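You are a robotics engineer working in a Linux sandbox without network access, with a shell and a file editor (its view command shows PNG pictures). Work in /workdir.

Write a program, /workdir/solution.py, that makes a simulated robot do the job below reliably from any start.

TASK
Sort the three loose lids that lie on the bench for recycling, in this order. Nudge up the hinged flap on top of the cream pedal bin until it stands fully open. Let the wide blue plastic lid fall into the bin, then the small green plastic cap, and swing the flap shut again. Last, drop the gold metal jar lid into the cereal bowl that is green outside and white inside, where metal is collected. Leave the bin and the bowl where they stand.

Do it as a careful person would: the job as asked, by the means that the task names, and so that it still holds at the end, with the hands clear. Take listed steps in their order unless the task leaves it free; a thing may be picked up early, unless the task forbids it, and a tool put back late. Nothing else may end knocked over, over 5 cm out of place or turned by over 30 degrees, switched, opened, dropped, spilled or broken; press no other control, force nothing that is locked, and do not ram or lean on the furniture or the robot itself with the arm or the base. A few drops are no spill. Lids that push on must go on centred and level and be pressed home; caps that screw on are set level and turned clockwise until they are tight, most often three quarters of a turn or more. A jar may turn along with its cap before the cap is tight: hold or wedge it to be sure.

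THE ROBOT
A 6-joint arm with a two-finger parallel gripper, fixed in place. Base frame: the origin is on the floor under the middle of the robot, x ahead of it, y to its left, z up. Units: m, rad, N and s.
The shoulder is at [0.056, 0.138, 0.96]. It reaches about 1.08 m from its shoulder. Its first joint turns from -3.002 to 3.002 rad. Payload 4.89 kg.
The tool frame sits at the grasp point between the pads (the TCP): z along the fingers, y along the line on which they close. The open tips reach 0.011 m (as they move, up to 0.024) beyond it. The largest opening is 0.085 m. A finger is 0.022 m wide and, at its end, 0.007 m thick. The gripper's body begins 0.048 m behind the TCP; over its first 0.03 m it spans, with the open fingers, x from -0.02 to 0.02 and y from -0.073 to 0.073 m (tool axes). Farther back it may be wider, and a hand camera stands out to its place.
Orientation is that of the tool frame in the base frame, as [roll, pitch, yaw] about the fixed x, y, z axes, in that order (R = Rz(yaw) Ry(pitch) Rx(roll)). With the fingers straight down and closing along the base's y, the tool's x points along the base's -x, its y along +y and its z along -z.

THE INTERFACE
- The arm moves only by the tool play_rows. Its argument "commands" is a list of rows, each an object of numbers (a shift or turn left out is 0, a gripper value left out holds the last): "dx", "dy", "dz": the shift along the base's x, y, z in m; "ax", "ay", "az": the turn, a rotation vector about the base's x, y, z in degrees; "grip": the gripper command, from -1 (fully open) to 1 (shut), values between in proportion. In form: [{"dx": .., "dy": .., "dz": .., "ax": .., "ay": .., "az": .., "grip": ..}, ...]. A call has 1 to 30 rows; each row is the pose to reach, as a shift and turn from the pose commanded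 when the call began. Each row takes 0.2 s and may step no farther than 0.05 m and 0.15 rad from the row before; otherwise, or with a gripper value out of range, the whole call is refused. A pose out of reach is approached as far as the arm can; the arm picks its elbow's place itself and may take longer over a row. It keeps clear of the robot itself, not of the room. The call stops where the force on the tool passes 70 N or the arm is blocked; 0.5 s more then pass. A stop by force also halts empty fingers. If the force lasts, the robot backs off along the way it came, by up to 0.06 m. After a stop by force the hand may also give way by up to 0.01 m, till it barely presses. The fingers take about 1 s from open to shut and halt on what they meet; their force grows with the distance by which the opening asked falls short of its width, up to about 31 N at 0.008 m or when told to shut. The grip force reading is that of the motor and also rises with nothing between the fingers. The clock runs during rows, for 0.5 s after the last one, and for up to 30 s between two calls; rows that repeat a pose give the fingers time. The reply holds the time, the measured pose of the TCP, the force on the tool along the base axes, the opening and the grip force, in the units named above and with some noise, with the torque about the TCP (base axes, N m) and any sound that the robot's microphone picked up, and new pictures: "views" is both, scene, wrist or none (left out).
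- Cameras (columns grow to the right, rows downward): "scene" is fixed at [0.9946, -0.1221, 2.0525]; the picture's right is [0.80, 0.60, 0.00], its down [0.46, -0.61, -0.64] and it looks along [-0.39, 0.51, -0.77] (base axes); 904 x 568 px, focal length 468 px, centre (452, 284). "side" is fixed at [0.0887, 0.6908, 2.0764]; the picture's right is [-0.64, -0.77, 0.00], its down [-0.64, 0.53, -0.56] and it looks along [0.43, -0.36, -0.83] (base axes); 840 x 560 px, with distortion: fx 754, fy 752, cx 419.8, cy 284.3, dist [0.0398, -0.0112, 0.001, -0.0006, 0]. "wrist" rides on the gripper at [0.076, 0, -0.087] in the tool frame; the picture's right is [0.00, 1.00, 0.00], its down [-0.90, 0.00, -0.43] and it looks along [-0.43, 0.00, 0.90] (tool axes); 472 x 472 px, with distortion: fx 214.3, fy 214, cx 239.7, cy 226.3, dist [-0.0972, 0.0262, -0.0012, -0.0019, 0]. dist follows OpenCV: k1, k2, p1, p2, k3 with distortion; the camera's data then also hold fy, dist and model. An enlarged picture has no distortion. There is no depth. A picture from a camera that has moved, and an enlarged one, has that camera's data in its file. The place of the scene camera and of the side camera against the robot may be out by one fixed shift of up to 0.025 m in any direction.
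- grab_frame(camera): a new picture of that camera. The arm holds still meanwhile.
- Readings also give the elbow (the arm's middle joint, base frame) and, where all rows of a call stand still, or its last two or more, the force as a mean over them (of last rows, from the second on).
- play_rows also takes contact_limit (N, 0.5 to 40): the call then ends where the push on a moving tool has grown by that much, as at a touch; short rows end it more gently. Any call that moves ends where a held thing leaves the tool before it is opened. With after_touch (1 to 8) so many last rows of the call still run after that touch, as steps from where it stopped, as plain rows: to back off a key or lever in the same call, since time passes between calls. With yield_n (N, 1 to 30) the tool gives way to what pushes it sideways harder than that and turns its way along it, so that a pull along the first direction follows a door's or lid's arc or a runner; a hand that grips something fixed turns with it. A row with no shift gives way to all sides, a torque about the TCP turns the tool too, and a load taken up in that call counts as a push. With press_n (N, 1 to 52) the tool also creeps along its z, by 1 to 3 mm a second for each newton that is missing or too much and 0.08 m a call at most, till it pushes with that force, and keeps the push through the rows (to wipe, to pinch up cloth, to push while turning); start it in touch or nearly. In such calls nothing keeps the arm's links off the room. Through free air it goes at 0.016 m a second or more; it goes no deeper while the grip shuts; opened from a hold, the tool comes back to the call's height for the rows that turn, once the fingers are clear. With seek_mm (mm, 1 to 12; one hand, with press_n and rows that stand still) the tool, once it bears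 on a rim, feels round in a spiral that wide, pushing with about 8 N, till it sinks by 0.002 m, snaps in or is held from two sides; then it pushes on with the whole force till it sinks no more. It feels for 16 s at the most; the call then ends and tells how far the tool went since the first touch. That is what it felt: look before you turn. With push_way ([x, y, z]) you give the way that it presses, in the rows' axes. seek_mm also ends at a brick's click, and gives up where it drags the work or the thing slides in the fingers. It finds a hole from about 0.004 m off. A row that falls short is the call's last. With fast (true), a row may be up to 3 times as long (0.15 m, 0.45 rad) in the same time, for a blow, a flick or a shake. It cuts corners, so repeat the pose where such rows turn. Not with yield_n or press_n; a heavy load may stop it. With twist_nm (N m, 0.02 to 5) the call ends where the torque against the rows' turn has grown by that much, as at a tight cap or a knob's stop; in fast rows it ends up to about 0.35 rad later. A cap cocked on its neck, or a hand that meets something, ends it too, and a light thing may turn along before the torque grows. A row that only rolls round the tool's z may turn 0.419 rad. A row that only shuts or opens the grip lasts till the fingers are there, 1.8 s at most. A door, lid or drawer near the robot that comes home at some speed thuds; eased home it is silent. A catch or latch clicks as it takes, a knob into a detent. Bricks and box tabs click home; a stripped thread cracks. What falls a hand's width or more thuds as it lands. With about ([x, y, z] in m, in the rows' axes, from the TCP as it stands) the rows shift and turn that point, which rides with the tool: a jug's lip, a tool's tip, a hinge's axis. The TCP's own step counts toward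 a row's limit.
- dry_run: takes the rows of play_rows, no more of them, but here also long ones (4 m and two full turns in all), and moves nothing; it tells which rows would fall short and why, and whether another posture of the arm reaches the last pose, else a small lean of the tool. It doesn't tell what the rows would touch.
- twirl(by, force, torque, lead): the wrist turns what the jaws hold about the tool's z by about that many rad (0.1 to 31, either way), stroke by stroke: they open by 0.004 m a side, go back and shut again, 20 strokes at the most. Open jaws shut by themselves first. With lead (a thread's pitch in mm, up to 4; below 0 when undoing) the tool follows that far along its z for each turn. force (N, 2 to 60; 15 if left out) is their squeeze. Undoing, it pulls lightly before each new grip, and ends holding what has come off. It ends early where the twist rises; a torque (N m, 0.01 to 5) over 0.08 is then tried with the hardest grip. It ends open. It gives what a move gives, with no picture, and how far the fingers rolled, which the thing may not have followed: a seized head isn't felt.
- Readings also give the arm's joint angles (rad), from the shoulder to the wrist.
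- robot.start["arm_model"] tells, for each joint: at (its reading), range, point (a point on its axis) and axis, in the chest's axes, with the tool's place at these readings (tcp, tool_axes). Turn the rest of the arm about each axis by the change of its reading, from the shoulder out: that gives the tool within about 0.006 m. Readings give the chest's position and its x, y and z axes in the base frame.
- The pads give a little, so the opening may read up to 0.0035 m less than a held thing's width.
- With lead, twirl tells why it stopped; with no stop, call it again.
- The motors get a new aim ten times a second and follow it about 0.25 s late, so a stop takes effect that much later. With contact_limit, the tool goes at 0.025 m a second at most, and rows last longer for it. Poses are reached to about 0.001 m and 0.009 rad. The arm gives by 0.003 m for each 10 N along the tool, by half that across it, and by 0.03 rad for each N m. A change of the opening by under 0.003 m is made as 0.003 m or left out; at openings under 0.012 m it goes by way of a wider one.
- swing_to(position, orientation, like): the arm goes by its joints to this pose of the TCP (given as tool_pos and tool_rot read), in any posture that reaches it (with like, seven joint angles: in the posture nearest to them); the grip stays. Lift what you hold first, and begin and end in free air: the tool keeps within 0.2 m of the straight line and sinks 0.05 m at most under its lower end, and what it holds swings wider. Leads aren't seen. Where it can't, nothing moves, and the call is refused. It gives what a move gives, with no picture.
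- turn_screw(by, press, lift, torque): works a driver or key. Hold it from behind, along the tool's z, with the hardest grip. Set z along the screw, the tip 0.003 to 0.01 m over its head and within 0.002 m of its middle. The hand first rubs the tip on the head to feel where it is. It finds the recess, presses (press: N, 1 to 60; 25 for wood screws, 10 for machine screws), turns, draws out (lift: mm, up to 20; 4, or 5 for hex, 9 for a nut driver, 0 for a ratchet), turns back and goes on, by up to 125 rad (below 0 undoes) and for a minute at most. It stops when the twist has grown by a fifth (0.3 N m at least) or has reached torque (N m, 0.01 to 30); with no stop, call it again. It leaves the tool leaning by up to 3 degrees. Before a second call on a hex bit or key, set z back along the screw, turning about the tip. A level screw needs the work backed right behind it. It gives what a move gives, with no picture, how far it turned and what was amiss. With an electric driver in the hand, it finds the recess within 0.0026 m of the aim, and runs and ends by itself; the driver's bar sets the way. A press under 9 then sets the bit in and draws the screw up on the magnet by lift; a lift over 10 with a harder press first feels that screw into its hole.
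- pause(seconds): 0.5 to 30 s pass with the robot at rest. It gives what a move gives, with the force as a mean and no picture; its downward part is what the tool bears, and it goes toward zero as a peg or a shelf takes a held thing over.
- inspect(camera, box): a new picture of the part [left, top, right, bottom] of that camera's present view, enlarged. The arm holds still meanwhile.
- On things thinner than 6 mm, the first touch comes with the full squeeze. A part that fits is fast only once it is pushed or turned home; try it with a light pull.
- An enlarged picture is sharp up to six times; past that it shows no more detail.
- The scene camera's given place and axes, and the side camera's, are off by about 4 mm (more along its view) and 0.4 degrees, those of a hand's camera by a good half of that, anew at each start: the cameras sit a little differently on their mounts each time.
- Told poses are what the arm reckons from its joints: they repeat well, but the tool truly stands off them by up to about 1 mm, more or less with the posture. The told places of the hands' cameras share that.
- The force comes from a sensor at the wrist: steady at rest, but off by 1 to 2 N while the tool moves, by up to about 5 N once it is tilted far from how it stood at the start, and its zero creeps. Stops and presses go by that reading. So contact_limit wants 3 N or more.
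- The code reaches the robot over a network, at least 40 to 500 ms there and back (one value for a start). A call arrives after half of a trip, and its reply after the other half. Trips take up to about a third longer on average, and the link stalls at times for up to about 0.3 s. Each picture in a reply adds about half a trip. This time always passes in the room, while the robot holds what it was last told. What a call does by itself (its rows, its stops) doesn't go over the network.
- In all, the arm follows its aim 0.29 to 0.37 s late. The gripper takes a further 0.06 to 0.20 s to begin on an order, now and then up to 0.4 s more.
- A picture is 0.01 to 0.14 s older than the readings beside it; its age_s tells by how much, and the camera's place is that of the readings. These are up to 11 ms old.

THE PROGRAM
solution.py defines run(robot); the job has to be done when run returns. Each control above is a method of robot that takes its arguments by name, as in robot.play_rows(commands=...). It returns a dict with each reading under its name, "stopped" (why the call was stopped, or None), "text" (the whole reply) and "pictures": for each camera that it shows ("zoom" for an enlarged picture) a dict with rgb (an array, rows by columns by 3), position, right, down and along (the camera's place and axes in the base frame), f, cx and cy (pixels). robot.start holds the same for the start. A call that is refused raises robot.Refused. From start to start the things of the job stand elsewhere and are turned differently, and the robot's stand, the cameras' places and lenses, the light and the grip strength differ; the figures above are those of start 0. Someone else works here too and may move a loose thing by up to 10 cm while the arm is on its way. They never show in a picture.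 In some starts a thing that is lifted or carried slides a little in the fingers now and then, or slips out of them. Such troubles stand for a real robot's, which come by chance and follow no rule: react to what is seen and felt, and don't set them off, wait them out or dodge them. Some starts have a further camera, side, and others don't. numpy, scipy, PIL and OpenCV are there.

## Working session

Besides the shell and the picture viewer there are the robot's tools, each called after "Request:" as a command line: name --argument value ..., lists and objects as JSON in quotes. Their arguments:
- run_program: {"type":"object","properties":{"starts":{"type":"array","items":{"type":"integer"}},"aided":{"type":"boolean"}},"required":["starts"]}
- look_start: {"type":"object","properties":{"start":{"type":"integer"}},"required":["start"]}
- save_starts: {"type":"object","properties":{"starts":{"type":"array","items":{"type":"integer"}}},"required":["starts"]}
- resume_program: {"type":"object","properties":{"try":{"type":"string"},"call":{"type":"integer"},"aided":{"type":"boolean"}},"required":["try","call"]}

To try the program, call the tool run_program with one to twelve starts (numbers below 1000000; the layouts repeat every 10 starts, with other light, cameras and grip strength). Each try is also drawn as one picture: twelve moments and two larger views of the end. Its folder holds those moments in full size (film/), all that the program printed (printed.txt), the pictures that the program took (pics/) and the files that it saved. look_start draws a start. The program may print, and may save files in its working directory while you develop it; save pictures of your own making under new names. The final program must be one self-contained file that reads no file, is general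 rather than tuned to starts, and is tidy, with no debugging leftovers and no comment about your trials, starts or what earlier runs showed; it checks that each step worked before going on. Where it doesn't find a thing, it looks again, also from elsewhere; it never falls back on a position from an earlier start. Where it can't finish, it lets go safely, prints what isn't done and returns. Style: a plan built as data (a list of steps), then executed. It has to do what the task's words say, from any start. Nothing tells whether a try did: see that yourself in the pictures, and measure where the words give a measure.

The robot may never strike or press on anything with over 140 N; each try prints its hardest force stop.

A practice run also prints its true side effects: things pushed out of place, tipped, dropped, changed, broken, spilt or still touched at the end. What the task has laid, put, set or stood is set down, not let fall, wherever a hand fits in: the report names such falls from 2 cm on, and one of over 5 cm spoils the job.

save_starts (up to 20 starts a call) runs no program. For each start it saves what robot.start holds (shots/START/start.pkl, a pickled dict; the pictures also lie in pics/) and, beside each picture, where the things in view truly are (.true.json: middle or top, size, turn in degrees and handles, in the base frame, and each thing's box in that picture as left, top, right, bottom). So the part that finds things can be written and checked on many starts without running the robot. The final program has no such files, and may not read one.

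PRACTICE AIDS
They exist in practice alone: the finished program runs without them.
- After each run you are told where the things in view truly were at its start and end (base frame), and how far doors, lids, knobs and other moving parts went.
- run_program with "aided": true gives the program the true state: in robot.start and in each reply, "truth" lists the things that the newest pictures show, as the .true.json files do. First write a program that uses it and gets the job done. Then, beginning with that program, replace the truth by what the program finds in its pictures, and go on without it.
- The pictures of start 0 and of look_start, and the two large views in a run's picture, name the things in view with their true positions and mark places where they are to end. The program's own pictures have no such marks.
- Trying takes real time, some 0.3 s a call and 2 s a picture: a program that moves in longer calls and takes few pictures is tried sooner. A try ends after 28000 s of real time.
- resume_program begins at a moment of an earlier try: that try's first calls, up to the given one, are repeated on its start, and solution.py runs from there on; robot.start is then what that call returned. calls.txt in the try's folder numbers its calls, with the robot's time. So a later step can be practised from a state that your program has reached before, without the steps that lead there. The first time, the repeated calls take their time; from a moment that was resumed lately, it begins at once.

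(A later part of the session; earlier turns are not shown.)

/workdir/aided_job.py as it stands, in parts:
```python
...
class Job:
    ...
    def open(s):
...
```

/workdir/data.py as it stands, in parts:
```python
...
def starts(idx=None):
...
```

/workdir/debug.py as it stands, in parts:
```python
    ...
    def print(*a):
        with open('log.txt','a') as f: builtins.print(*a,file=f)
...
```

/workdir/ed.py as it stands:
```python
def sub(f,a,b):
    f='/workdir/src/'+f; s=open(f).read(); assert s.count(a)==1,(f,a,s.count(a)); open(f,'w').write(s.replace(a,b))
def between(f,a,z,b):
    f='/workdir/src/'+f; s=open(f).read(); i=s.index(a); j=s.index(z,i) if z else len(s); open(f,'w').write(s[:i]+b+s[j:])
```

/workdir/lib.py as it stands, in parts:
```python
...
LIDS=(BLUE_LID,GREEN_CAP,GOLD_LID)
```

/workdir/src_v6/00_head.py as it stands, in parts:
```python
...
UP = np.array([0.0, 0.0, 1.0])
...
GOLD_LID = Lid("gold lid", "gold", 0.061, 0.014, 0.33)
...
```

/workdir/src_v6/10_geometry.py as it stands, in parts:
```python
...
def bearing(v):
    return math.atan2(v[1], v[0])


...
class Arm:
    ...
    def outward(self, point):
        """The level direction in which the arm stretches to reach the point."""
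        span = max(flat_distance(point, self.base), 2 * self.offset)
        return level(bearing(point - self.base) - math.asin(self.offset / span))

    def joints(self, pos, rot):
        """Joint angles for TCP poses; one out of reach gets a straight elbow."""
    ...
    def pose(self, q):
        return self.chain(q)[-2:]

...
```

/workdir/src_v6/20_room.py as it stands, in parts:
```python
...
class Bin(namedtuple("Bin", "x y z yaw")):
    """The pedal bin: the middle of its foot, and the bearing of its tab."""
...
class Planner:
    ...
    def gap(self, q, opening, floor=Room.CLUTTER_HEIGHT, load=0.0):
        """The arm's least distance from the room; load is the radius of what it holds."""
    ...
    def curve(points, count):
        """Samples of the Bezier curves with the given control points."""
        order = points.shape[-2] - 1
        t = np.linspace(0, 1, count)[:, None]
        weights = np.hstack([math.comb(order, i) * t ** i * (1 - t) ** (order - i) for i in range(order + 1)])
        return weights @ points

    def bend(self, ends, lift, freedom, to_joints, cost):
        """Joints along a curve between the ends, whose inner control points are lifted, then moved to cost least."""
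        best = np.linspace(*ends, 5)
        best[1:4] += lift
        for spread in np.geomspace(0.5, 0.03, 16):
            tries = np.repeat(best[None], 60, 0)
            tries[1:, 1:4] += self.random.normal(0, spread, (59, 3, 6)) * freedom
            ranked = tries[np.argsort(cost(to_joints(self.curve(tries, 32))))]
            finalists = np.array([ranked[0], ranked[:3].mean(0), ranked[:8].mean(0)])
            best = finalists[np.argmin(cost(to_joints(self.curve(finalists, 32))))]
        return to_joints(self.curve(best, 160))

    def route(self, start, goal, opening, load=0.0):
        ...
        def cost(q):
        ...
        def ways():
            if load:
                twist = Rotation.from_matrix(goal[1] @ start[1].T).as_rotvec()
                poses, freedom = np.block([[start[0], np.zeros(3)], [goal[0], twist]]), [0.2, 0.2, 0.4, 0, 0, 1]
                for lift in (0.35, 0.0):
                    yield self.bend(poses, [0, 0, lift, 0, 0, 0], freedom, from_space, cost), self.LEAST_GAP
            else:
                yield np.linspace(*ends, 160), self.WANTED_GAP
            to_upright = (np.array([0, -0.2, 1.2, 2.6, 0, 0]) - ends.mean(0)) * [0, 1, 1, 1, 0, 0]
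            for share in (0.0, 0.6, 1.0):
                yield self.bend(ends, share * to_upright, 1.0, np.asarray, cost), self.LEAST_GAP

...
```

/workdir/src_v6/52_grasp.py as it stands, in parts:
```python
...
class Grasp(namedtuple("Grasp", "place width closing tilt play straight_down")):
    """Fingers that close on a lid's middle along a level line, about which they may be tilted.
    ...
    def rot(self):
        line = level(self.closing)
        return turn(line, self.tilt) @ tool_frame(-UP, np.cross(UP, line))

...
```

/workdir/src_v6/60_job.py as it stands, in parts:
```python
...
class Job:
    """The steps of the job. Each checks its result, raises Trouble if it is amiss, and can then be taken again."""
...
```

```bash
cd /workdir && cat lib.py ed.py | head -40; time python3 tcarry.py 0 54
```

```text
import glob
for _f in sorted(glob.glob('/workdir/src/[0-6]*.py')): exec(compile(open(_f).read(),_f,'exec'))
LIDS=(BLUE_LID,GREEN_CAP,GOLD_LID)
def sub(f,a,b):
    f='/workdir/src/'+f; s=open(f).read(); assert s.count(a)==1,(f,a,s.count(a)); open(f,'w').write(s.replace(a,b))
def between(f,a,z,b):
    f='/workdir/src/'+f; s=open(f).read(); i=s.index(a); j=s.index(z,i) if z else len(s); open(f,'w').write(s[:i]+b+s[j:])
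s0 g  0/  0: t 4.6 out 3.6 tip end  0, at rim  0, mean  0, fwd 0.13 top 0.53 | 54/ 54: t 5.8 out 3.7 tip end  0, at rim  0, mean  0, fwd 0.01 top 0.68
s0 b  0/  0: t 5.3 out 4.5 tip end  0, at rim  0, mean  0, fwd 0.14 top 0.54 | 54/ 54: t 6.5 out 4.4 tip end  0, at rim  0, mean  0, fwd -0.03 top 0.69
s1 g  0/  0: t 4.7 out 3.7 tip end  8, at rim  7, mean  2, fwd 0.11 top 0.57 | 54/ 54: t 5.8 out 3.7 tip end  0, at rim  0, mean  0, fwd 0.01 top 0.68
s1 b  0/  0: t 5.5 out 4.6 tip end  8, at rim  7, mean  3, fwd 0.12 top 0.58 | 54/ 54: t 6.6 out 4.5 tip end  0, at rim  0, mean  0, fwd -0.03 top 0.69
s2 g  0/  0: t 4.5 out 3.5 tip end  8, at rim  6, mean  3, fwd 0.13 top 0.53 | 54/ 54: t 5.9 out 3.7 tip end  0, at rim  0, mean  0, fwd 0.02 top 0.68
s2 b  0/-18: t 5.6 out 4.5 tip end  0, at rim  0, mean  0, fwd 0.12 top 0.58 | 54/ 54: t 6.5 out 4.4 tip end  0, at rim  0, mean  0, fwd -0.03 top 0.69
s3 g  0/ 18: t 5.7 out 3.6 tip end  0, at rim 57, mean 37, fwd 0.03 top 0.68 | 54/ 54: t 5.8 out 3.7 tip end  0, at rim  0, mean  0, fwd 0.02 top 0.68
s3 b  0/  0: t 6.2 out 4.2 tip end  8, at rim 47, mean 27, fwd 0.02 top 0.70 | 54/ 54: t 6.6 out 4.5 tip end  0, at rim  0, mean  0, fwd 0.01 top 0.70
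s4 g  0/ 18: t 5.1 out 4.1 tip end  0, at rim  0, mean  0, fwd 0.15 top 0.55 | 54/ 54: t 5.8 out 3.7 tip end  0, at rim  0, mean  0, fwd 0.02 top 0.69
s4 b  0/-18: t 5.6 out 4.5 tip end  0, at rim  0, mean  0, fwd 0.11 top 0.60 | 54/ 54: t 6.6 out 4.5 tip end  0, at rim  0, mean  0, fwd -0.03 top 0.70
s5 g  0/  0: t 5.7 out 3.9 tip end  8, at rim 45, mean 25, fwd 0.03 top 0.68 | 54/ 54: t 6.0 out 3.9 tip end  0, at rim  0, mean  0, fwd 0.03 top 0.68
s5 b  0/-18: t 6.5 out 5.2 tip end  0, at rim  0, mean  0, fwd 0.17 top 0.61 | 54/ 54: t 7.0 out 4.9 tip end  0, at rim  0, mean  0, fwd 0.03 top 0.69
s6 g  0/  0: t 3.0 out 2.4 tip end  0, at rim  0, mean  0, fwd 0.02 top 0.42 | 54/ 54: t 2.9 out 2.3 tip end  0, at rim  0, mean  0, fwd 0.02 top 0.42
s6 b  0/-18: t 4.3 out 3.8 tip end  0, at rim  0, mean  0, fwd 0.02 top 0.46 | 54/ 54: t 4.5 out 4.0 tip end  0, at rim  0, mean  0, fwd 0.02 top 0.47
s7 g  0/  0: t 4.6 out 3.6 tip end  0, at rim  0, mean  0, fwd 0.13 top 0.53 | 54/ 54: t 5.8 out 3.7 tip end  0, at rim  0, mean  0, fwd 0.01 top 0.68
s7 b  0/  0: t 5.3 out 4.5 tip end  0, at rim  0, mean  0, fwd 0.14 top 0.54 | 54/ 54: t 6.5 out 4.4 tip end  0, at rim  0, mean  0, fwd -0.03 top 0.69
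s8 g  0/  0: t 3.3 out 2.7 tip end  0, at rim  0, mean  0, fwd 0.03 top 0.42 | 54/ 54: t 2.9 out 2.4 tip end  0, at rim  0, mean  0, fwd 0.03 top 0.42
s8 b  0/-18: t 4.3 out 3.7 tip end  0, at rim  0, mean  0, fwd 0.03 top 0.45 | 54/ 54: t 4.5 out 3.9 tip end  0, at rim  0, mean  0, fwd 0.03 top 0.48
s9 g  0/  0: t 4.9 out 3.7 tip end  8, at rim  6, mean  3, fwd 0.12 top 0.56 | 54/ 54: t 5.8 out 3.8 tip end  0, at rim  0, mean  0, fwd 0.02 top 0.69
s9 b  0/  0: t 5.5 out 4.6 tip end  8, at rim  7, mean  4, fwd 0.13 top 0.56 | 54/ 54: t 6.6 out 4.5 tip end  0, at rim  0, mean  0, fwd -0.03 top 0.69
real	0m22.680s
user	0m20.991s
sys	0m1.847s
```

```bash
cd /workdir && cat debug.py; cat data.py; ls runs | tail -8; cat slips2.py | head -50
```

```text
# ---- dev only
def _dbg():
    import builtins
    def print(*a):
        with open('log.txt','a') as f: builtins.print(*a,file=f)
    def both(*a):
        print(*a); builtins.print(*a)
    globals()['print']=both; globals()['LOG']=print
    T=lambda j:'%6.1f'%j.reply['time_s']
    r3=lambda v:np.round(np.asarray(v,float),3).tolist()
    g=globals()
    def wrap(name,fmt):
        f=g[name]
        def w(*a,**k):
            out=f(*a,**k); print('     ',name,fmt(out,*a)); return out
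        g[name]=w
    ss=lambda o,*a:' '.join('%s %.2f%s'%(r3(s.place),s.score,'E%d'%np.degrees(bearing(s.axis)) if s.on_edge else '') for s in sorted(o,key=lambda s:-s.score)[:3] if s.score>.15)+' eye%s'%np.round(a[0].eye,2).tolist()
    wrap('spot_bin',ss); wrap('spot_bowl',ss); wrap('spot_lid',ss)
    wrap('spot_front',lambda o,*a:'%.1f'%np.degrees(o.yaw))
    wrap('spot_shut_tab',lambda o,*a:'%s %.2f'%(r3(o[0]),o[1])); wrap('spot_open_tab',lambda o,*a:'%.1f %.2f'%o)
    wrap('choose_fork',lambda o,*a:r3(o[1:])); wrap('choose_grasp',lambda o,*a:'%s w%.3f cl%.0f tilt%d'%(r3(o.place),o.width,np.degrees(o.closing),o.tilt))
    f0=Job.feel_for_stop
    def ffs(s,*a):
        o=f0(s,*a); print('      stop',o); return o
    Job.feel_for_stop=ffs
    n0=Hand.note
    def note(s,r):
        n0(s,r)
        ex=[l for l in r['text'].split('\n') if l.startswith('heard')]
        if r['stopped'] or ex: print(T(s),r['tool_pos'],'F',r['force'],'w',r['width'],(r['stopped'] or '')[:60],ex)
    Hand.note=note
    s0=Hand.set_opening
    def so(s,o):
        s0(s,o)
        if abs(s.opening-o)>.003: print(T(s),'grip',r3(s.pos),s.opening)
    Hand.set_opening=so
    m0=g['mouth_darkness']
    def md(v,f):
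        o=m0(v,f)
        if np.ndim(o)==0: print('      mouth %.2f'%o)
        return o
    g['mouth_darkness']=md
_dbg()
import glob,pickle,json,numpy as np
def starts(idx=None):
    for d in sorted(glob.glob('shots/*/'),key=lambda s:int(s.split('/')[1])):
        n=int(d.split('/')[1])
        if idx is not None and n not in idx: continue
        st=pickle.load(open(d+'start.pkl','rb'))
        tr={}
        for cam in st['pictures']:
            for t in json.load(open(d+f'pics/000_{cam}.true.json'))['things']:
                tr[key(t)]=t
        for cam,p in st['pictures'].items():
            seen={key(t):t for t in json.load(open(d+f'pics/000_{cam}.true.json'))['things']}
            yield f's{n}_{cam}',p,tr,seen,st
def key(t):
    if t['name']=='lid':
        d=max(t['size']); return min((('blue',.066),('green',.037),('gold',.061)),key=lambda a:abs(a[1]-d))[0]
    return {'pedal bin lid':'flap','pedal bin':'bin','cereal bowl':'bowl'}.get(t['name'],t['name'])
def snaps(pat='*'):
    for f in sorted(glob.glob(f'runs/007_start0/snap_*_{pat}.pkl')+glob.glob(f'runs/008_start*/snap_*_{pat}.pkl')):
        s=pickle.load(open(f,'rb')); tr={key(t):t for t in s['truth']}
        yield 'r'+f.split('/')[1][-1]+f.split('/')[2][4:-4],s['pic'],tr,tr,s
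def pic(path):
    import cv2
    p=json.load(open(path[:-4]+'.json')); p['rgb']=cv2.imread(path)[...,::-1].copy(); return p
047_start100
047_start101
047_start113
047_start423
047_start426
047_start531
047_start533
047_start539
import glob,re,numpy as np
for f in sorted(glob.glob('runs/*/log.txt')):
    if f[5:8]<'011': continue
    L=open(f).read().split('\n'); g=None
    for i,l in enumerate(L):
        m=re.search(r'choose_grasp (\[.*\]) w(\S+) cl(\S+) tilt(\S+)',l)
        if m: g=m.groups()
        m=re.search(r'(\S+) grip (\[.*\]) (\S+)',l)
        if m and g and abs(float(m.group(3))-float(g[1]))<.005:
            nxt=next((x for x in L[i+1:] if x.strip()),''); real='left the tool; the' in nxt or ('stopped in row' in nxt and 'left' in nxt)
            if real:
                q=np.array(eval(re.search(r'\[[^]]*\]',nxt).group(0))); p=np.array(eval(g[0]))
                n=next((re.search(r'choose_grasp (\[.*\]) w(\S+)',x) for x in L[i+1:] if 'choose_grasp' in x),None)
                r=np.array(eval(n.group(1))) if n else None
                print(f[5:-8],g[1],'tilt',g[3],'up %.2f'%(q[2]-p[2]),'moved %.3f z %.3f w %s'%(np.hypot(*(r-q)[:2]),r[2],n.group(2)) if n else 'gone')
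```

View /workdir/start0/pics/000_scene.png

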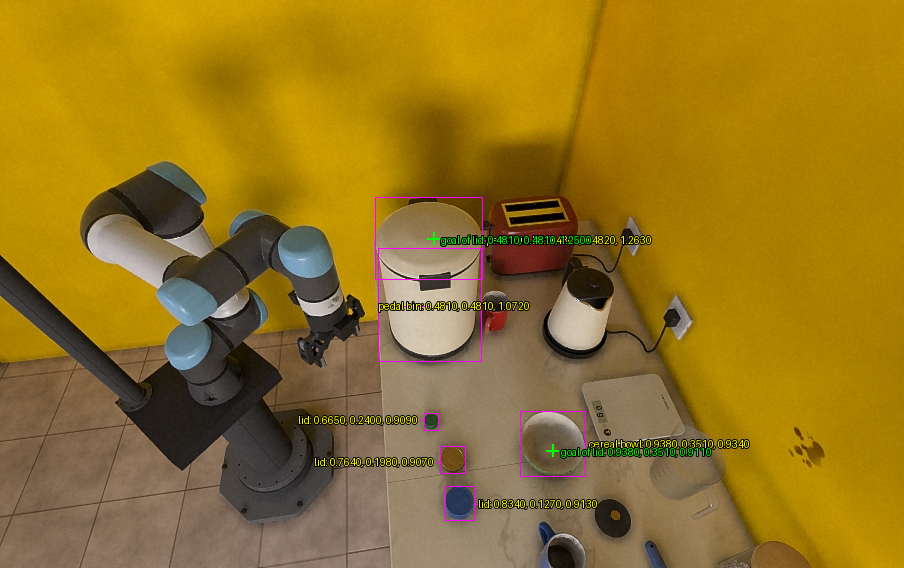

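```bash
cd /workdir && python3 slips2.py | tail -70; python3 - <<'E'
import data,numpy as np
seen=set()
for name,p,tr,_,st in data.starts(range(10)):
    n=name.split('_')[0]
    if n in seen: continue
    seen.add(n)
    print(n,{k:np.round(tr[k]['centre'][:2],2).tolist() for k in ('bin','blue','green','gold','bowl')},np.round(tr['flap']['handles'][0],2),tr['green']['yaw'])
E
```

```text
011_start22 0.037 tilt 0 up 0.51 gone
013_start3 0.066 tilt 0 up 0.22 moved 0.003 z 0.913 w 0.066
014_start3 0.066 tilt 0 up 0.10 moved 0.018 z 0.914 w 0.066
016_start41 0.061 tilt -18 up 0.22 moved 0.036 z 0.907 w 0.061
016_start45 0.037 tilt 36 up 0.36 moved 0.039 z 0.913 w 0.037
016_start47 0.066 tilt 36 up 0.35 moved 0.131 z 0.915 w 0.066
018_start3 0.037 tilt 54 up 0.07 moved 0.034 z 0.909 w 0.037
018_start3 0.037 tilt 36 up 0.34 moved 0.030 z 0.909 w 0.037
018_start5 0.066 tilt 54 up 0.35 moved 0.009 z 0.909 w 0.066
023_start204 0.037 tilt 54 up 0.18 moved 0.007 z 0.911 w 0.037
024_start100 0.037 tilt 54 up 0.21 moved 0.067 z 0.912 w 0.037
024_start100 0.037 tilt -18 up 0.24 moved 0.009 z 0.912 w 0.037
024_start101 0.066 tilt 36 up 0.23 gone
027_start113 0.037 tilt 54 up 0.14 moved 0.022 z 0.908 w 0.037
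032_start100 0.061 tilt -18 up 0.18 moved 0.008 z 0.910 w 0.061
s0 {'bin': [0.48, 0.48], 'blue': [0.83, 0.13], 'green': [0.66, 0.24], 'gold': [0.76, 0.2], 'bowl': [0.94, 0.35]} [0.38 0.58 1.25] -45.0
s1 {'bin': [0.62, -0.27], 'blue': [0.27, -0.62], 'green': [0.38, -0.45], 'gold': [0.34, -0.55], 'bowl': [0.61, -0.58]} [ 0.72 -0.17  1.25] -135.0
s2 {'bin': [0.52, 0.52], 'blue': [0.87, 0.16], 'green': [0.7, 0.28], 'gold': [0.8, 0.23], 'bowl': [0.87, 0.42]} [0.42 0.61 1.25] -45.0
s3 {'bin': [0.67, 0.13], 'blue': [0.73, -0.35], 'green': [0.69, -0.15], 'gold': [0.73, -0.25], 'bowl': [0.93, -0.25]} [0.68 0.27 1.25] -90.0
s4 {'bin': [0.52, 0.44], 'blue': [0.87, 0.09], 'green': [0.7, 0.2], 'gold': [0.8, 0.16], 'bowl': [0.81, 0.35]} [0.42 0.54 1.25] -45.0
s5 {'bin': [0.4, 0.53], 'blue': [0.87, 0.16], 'green': [0.7, 0.28], 'gold': [0.8, 0.23], 'bowl': [0.81, 0.45]} [0.31 0.64 1.25] -45.0
s6 {'bin': [0.67, 0.05], 'blue': [0.73, -0.5], 'green': [0.69, -0.3], 'gold': [0.73, -0.4], 'bowl': [0.94, -0.4]} [ 0.65 -0.08  1.25] -90.0
s7 {'bin': [0.48, 0.48], 'blue': [0.83, 0.13], 'green': [0.66, 0.24], 'gold': [0.76, 0.2], 'bowl': [0.9, 0.36]} [0.38 0.58 1.25] -45.0
s8 {'bin': [0.44, 0.5], 'blue': [0.87, 0.16], 'green': [0.7, 0.28], 'gold': [0.8, 0.23], 'bowl': [0.91, 0.45]} [0.54 0.41 1.25] -45.0
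s9 {'bin': [0.44, 0.52], 'blue': [0.8, 0.16], 'green': [0.63, 0.28], 'gold': [0.73, 0.23], 'bowl': [0.85, 0.44]} [0.35 0.61 1.25] -45.0
```

```bash
cd /workdir && cat probe_hold.py holdstat2.py; diff -r src src_v6 && echo same
```

```text
# ---- dev only: how well do different grips hold during a plain lift, and how does a lost lid land?
def run(robot):
    import builtins
    job=Job(robot); hand,room=job.hand,job.room
    out=open('hold.txt','w'); T={}
    def take(r):
        for t in r.get('truth',[]):
            if t['name']=='lid':
                for lid in (BLUE_LID,GREEN_CAP,GOLD_LID):
                    if abs(lid.diameter-max(t['size']))<.002: T[lid]=t
            elif t['name'] in('pedal bin','cereal bowl','pedal bin lid'): T[t['name']]=t
    def look(cams=('wrist',)):
        for c in cams: take(robot.grab_frame(camera=c))
    take(robot.start); job.rise()
    room.bench=.9; c=np.array(T['pedal bin']['centre']); room.bin=Bin(c[0],c[1],.9,bearing(np.array(T['pedal bin lid']['handles'][0])-c))
    room.bowl=np.array([*T['cereal bowl']['centre'][:2],.9])
    class Free:
        def met_by(s,c,r): return np.zeros(len(c))
    def rel(lid): return (np.array(T[lid]['centre'])-hand.pos)@hand.rot*1000
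    rng=np.random.default_rng(int(robot.start['pictures']['scene']['rgb'][::7,::7].sum())%9973)
    order=[]
    for _ in range(ROUNDS): order+=[KINDS[i] for i in rng.permutation(len(KINDS))]
    P={lid:np.array(T[lid]['centre']) for lid in (BLUE_LID,GREEN_CAP,GOLD_LID) if lid in T}; events=0; HOME=dict(P)
    for n,(lid,lean,deep) in enumerate(order):
        if n>=GIVE_UP and not events: break
        try:
            if lid not in P: continue
            p=P[lid]
            if abs(p[2]-.9-lid.height/2)>.003: continue
            g=choose_grasp(job.planner,lid,Sighting(p,1),Free(),lean,[])
            if abs(g.tilt)!=lean:
                g2=g._replace(tilt=lean*(np.sign(g.tilt) or 1))
                if job.planner.usable(g2.pose(Grasp.BACK,Grasp.RISE),g2.opening) and job.planner.usable(g2.pose(0,.3),g2.opening): g=g2
            g=g._replace(place=p+np.cross(level(g.closing),UP)*rng.normal(0,.002))
            above=g.pose(Grasp.BACK,Grasp.RISE)
            hand.set_opening(g.opening); hand.travel(above)
            hand.move([g.pose(0.02)],.03)
            hand.move([g.pose(0.0015-lid.height/2+0.008*abs(g.rot[2,2])+0.011*abs(g.rot[2,0])-FINGER_HALF_WIDTH*abs(g.rot[2,0]))],.005)
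            hand.set_opening(g.width-deep)
            force=hand.reply['grasp_force']
            if abs(hand.opening-g.width)>.005: raise Trouble('missed')
            hand.load=lid.diameter/2; hand.asked_opening=g.width-deep-.0035+.0004 if deep<.01 else hand.asked_opening
            r0=(p-hand.pos)@hand.rot*1000; low=(hand.pos,hand.rot); R=hand.rot
            hand.follow([(hand.pos+UP*.3,hand.rot)],.015); s=''
            if hand.load:
                T.pop(lid,None); look()
                if lid not in T: look(('scene','side') if 'side' in robot.start['pictures'] else ('scene',))
                if lid not in T: T[lid]=dict(centre=p+hand.pos-low[0],tilt=0,unseen=1)
                d=rel(lid)-r0; tl=T[lid].get('tilt'); P[lid]=np.array([*T[lid]['centre'][:2],p[2]])
                slid=np.linalg.norm(d)>3.5 or 4<tl%180<176; events+=slid
                s='%s d_base %s d_tool %s tilt %s '%('SLID' if slid else 'unseen' if 'unseen' in T[lid] else 'held',np.round(R@d,1).tolist(),np.round(d,1).tolist(),tl)
                if flat_distance(P[lid],HOME[lid])>.02:
                    shift=(HOME[lid]-P[lid])*[1,1,0]; hand.follow([(hand.pos+shift,hand.rot)],.03); low=(low[0]+shift,low[1]); P[lid]=P[lid]+shift
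                if hand.load and hand.follow([(low[0]+UP*.025,low[1])],.035):
                    hand.follow([low],.005,contact_limit=5) if slid else hand.follow([low],.008)
            if hand.load:
                hand.set_opening(g.opening); hand.follow([(hand.pos+UP*.2,hand.rot)],.035)
            else:
                events+=1
                z=hand.pos[2]-low[0][2]; hand.set_opening(FULL_OPENING); hand.rest(3.); T.pop(lid,None); P.pop(lid)
                hand.follow([(hand.pos+UP*max(0,.22-z),hand.rot)],.03); look(('wrist','scene'))
                if lid in T: P[lid]=np.array(T[lid]['centre'])
                s+='LOST by %.2f up, moved %s tilt %s'%(z,np.round((P[lid]-p)*1000).tolist() if lid in T else None,T.get(lid,{}).get('tilt'))
            builtins.print(n,lid.colour,'%d/%d'%(abs(g.tilt),deep*1000),'at',np.round(r0,1).tolist(),'z %.4f f %.0f'%(low[0][2],force),s,file=out,flush=True)
        except (Trouble,robot.Refused) as e:
            builtins.print(n,lid.colour,'trouble',e,file=out,flush=True); hand.set_opening(FULL_OPENING); hand.follow([(hand.pos+UP*.15,hand.rot)],.03); look(('wrist','scene'))
            if lid in T: P[lid]=np.array(T[lid]['centre'])
KINDS=[(BLUE_LID,54,.014),(BLUE_LID,0,.014),(GOLD_LID,18,.014),(GOLD_LID,0,.014)]
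ROUNDS=12; GIVE_UP=48
import glob,sys,collections,re,numpy as np
tab=collections.defaultdict(lambda:[0,0,[]])
for pat in sys.argv[1:]:
  for f in sorted(glob.glob(f'runs/{pat}_*/hold.txt')):
    up={}
    for l in open(f):
        w=l.split()
        if w[2]=='trouble': continue
        kind=w[2].replace('/14','').replace('/0','') if pat<'047' else w[2]
        k=(w[1],kind,up.get(w[1],'up')); t=tab[k]; t[0]+=1
        if 'LOST' in l:
            t[1]+=1; m=re.search(r'moved (\[.*?\]|None)',l).group(1); t[2].append(999 if m=='None' else int(np.hypot(*eval(m)[:2])))
        tl=re.findall(r'tilt (\d+)',l)
        if tl: up[w[1]]='up' if int(tl[-1])<90 else 'down'
for k in sorted(tab): print(k,'%d/%d'%(tab[k][1],tab[k][0]),sorted(tab[k][2]))
same
```

```bash
cd /workdir && python3 - <<'E'
from ed import *
between('20_room.py','    def bend(self','        for spread in','''    def bend(self, ends, lifts, freedom, to_joints, cost):
        """Joints along a curve between the ends. Its inner control points take the best of the lifts, then move on."""
        tries = np.linspace(*ends, 5) + np.array(lifts)[:, None] * np.c_[[0, 1, 1, 1, 0]]
        best = tries[np.argmin(cost(to_joints(self.curve(tries, 32))))]
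''')
between('20_room.py','                poses, freedom =','            else:','''                poses = np.block([[start[0], np.zeros(3)], [goal[0], twist]])
                sideways = np.cross(arm.outward(goal[0]), UP)
                for tips, loose in (((0, 0.5, 0.8, 1.1), 0.4), ((0,), 0.0)):
                    lifts = [[0, 0, lift, *sideways * tip] for lift in (0, 0.15, 0.3, 0.45) for tip in tips]
                    yield self.bend(poses, lifts, [0.2, 0.2, 0.4, loose, loose, 1], from_space, cost), self.LEAST_GAP
''')
sub('20_room.py','self.bend(ends, share * to_upright,','self.bend(ends, [share * to_upright],')
E
time python3 tcarry.py 0
```

```text
s0 g  0/  0: t 5.7 out 3.8 tip end  0, at rim 43, mean 26, fwd 0.01 top 0.69
s0 b  0/  0: t 6.2 out 4.3 tip end  0, at rim 42, mean 26, fwd 0.02 top 0.69
s1 g  0/  0: t 5.5 out 3.8 tip end  8, at rim 42, mean 25, fwd 0.00 top 0.70
s1 b  0/  0: t 6.0 out 4.2 tip end  8, at rim 42, mean 24, fwd -0.03 top 0.68
s2 g  0/  0: t 5.6 out 3.7 tip end  8, at rim 49, mean 28, fwd 0.00 top 0.69
s2 b  0/-18: t 6.3 out 4.3 tip end  0, at rim 38, mean 23, fwd -0.03 top 0.70
s3 g  0/ 18: t 5.7 out 3.8 tip end  0, at rim 48, mean 34, fwd 0.05 top 0.69
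s3 b  0/  0: t 6.2 out 4.2 tip end  8, at rim 50, mean 31, fwd 0.02 top 0.70
s4 g  0/ 18: t 5.8 out 4.2 tip end  0, at rim 35, mean 33, fwd 0.06 top 0.63
s4 b  0/-18: t 6.3 out 4.3 tip end  0, at rim 31, mean 22, fwd -0.03 top 0.69
s5 g  0/  0: t 5.7 out 3.8 tip end  8, at rim 44, mean 26, fwd 0.03 top 0.68
s5 b  0/-18: t 6.8 out 4.8 tip end  0, at rim 30, mean 23, fwd 0.03 top 0.69
s6 g  0/  0: t 3.0 out 2.4 tip end  0, at rim  5, mean  4, fwd 0.02 top 0.44
s6 b  0/-18: t 4.4 out 3.8 tip end  0, at rim  1, mean  3, fwd 0.02 top 0.46
s7 g  0/  0: t 5.7 out 3.7 tip end  0, at rim 44, mean 26, fwd 0.00 top 0.68
s7 b  0/  0: t 6.2 out 4.3 tip end  0, at rim 42, mean 26, fwd 0.02 top 0.69
s8 g  0/  0: t 2.9 out 2.4 tip end  0, at rim  2, mean  3, fwd 0.03 top 0.42
s8 b  0/-18: t 4.4 out 3.8 tip end  0, at rim  1, mean  3, fwd 0.03 top 0.47
s9 g  0/  0: t 5.7 out 3.7 tip end  8, at rim 44, mean 26, fwd -0.00 top 0.68
s9 b  0/  0: t 6.2 out 4.2 tip end  8, at rim 47, mean 29, fwd -0.03 top 0.69
real	0m11.866s
user	0m11.275s
sys	0m0.744s
```

```bash
cd /workdir && cat > tzero.py <<'E'
import data,sys
exec(open('lib.py').read())
class Fake:
    def __init__(s,st): s.start=st
seen=set()
for name,p,tr,_,st in data.starts(range(10)):
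    n=name.split('_')[0]
    if n in seen: continue
    seen.add(n)
    job=Job(Fake(st)); room,hand,arm=job.room,job.hand,job.arm
    c=np.array(tr['bin']['centre']); room.bench=.9; room.bin=Bin(c[0],c[1],.9,bearing(np.array(tr['flap']['handles'][0])-c)); room.flap=94.
    room.bowl=np.array([*tr['bowl']['centre'][:2],.9])
    row=[]
    for lid in LIDS:
      room.flap=0. if lid is GOLD_LID else 94.
      p=np.array(tr[lid.colour]['centre'])
      g=Grasp(p,lid.diameter,bearing(arm.outward(p))+np.pi/2,0,.02,True)
      if g.rot[:,0]@arm.outward(p)>0: g=g._replace(closing=g.closing+np.pi)
      s=lid.colour[:2]
      for rise in (0,.08,.12,.16):
        q=arm.joints(*g.pose(.06,rise))
        s+=' [el %.2f gap %3.0f]'%(q[2],1000*job.planner.gap(q,g.opening,floor=-1))
      print(n,s)
E
python3 tzero.py
```

```text
s0 bl [el 0.97 gap 114] [el 0.78 gap 148] [el 0.64 gap 145] [el 0.46 gap 140]
s0 gr [el 1.50 gap  62] [el 1.35 gap  29] [el 1.26 gap  23] [el 1.15 gap  20]
s0 go [el 1.21 gap 118] [el 1.05 gap 148] [el 0.95 gap 173] [el 0.83 gap 178]
s1 bl [el 1.48 gap 167] [el 1.33 gap 178] [el 1.24 gap 180] [el 1.14 gap 179]
s1 gr [el 1.78 gap  78] [el 1.64 gap  48] [el 1.55 gap  42] [el 1.45 gap  39]
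s1 go [el 1.61 gap 135] [el 1.47 gap 168] [el 1.38 gap 190] [el 1.28 gap 208]
s2 bl [el 0.73 gap 114] [el 0.48 gap 151] [el 0.22 gap 172] [el 0.00 gap 167]
s2 gr [el 1.34 gap  64] [el 1.18 gap  33] [el 1.08 gap  26] [el 0.97 gap  23]
s2 go [el 1.02 gap  71] [el 0.85 gap 111] [el 0.72 gap 142] [el 0.56 gap 176]
s3 bl [el 1.10 gap  91] [el 0.93 gap 125] [el 0.82 gap 123] [el 0.67 gap 120]
s3 gr [el 1.51 gap  41] [el 1.36 gap  23] [el 1.27 gap  20] [el 1.16 gap  18]
s3 go [el 1.28 gap  91] [el 1.12 gap 123] [el 1.02 gap 152] [el 0.91 gap 180]
s4 bl [el 0.80 gap 124] [el 0.57 gap 140] [el 0.38 gap 136] [el 0.00 gap 127]
s4 gr [el 1.42 gap  56] [el 1.27 gap  23] [el 1.18 gap  17] [el 1.07 gap  14]
s4 go [el 1.11 gap  54] [el 0.94 gap  98] [el 0.83 gap 131] [el 0.69 gap 151]
s5 bl [el 0.73 gap 135] [el 0.48 gap 137] [el 0.22 gap 146] [el 0.00 gap 156]
s5 gr [el 1.34 gap  92] [el 1.18 gap 119] [el 1.08 gap 116] [el 0.97 gap 113]
s5 go [el 1.02 gap  79] [el 0.85 gap 118] [el 0.72 gap 148] [el 0.56 gap 157]
s6 bl [el 0.67 gap  95] [el 0.37 gap 130] [el 0.00 gap 127] [el 0.00 gap 128]
s6 gr [el 1.33 gap 119] [el 1.18 gap 129] [el 1.08 gap 145] [el 0.97 gap 157]
s6 go [el 1.00 gap  95] [el 0.81 gap 128] [el 0.69 gap 126] [el 0.52 gap 120]
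s7 bl [el 0.97 gap 109] [el 0.78 gap 146] [el 0.64 gap 145] [el 0.46 gap 140]
s7 gr [el 1.50 gap  62] [el 1.35 gap  29] [el 1.26 gap  23] [el 1.15 gap  20]
s7 go [el 1.21 gap  98] [el 1.05 gap 131] [el 0.95 gap 159] [el 0.83 gap 178]
s8 bl [el 0.73 gap 145] [el 0.48 gap 144] [el 0.22 gap 141] [el 0.00 gap 139]
s8 gr [el 1.34 gap 116] [el 1.18 gap 126] [el 1.08 gap 143] [el 0.97 gap 154]
s8 go [el 1.03 gap 112] [el 0.85 gap 143] [el 0.72 gap 141] [el 0.56 gap 136]
s9 bl [el 1.10 gap 140] [el 0.93 gap 157] [el 0.81 gap 156] [el 0.67 gap 152]
s9 gr [el 1.56 gap  66] [el 1.41 gap  35] [el 1.32 gap  29] [el 1.22 gap  26]
s9 go [el 1.31 gap 113] [el 1.15 gap 146] [el 1.06 gap 171] [el 0.94 gap 199]
```

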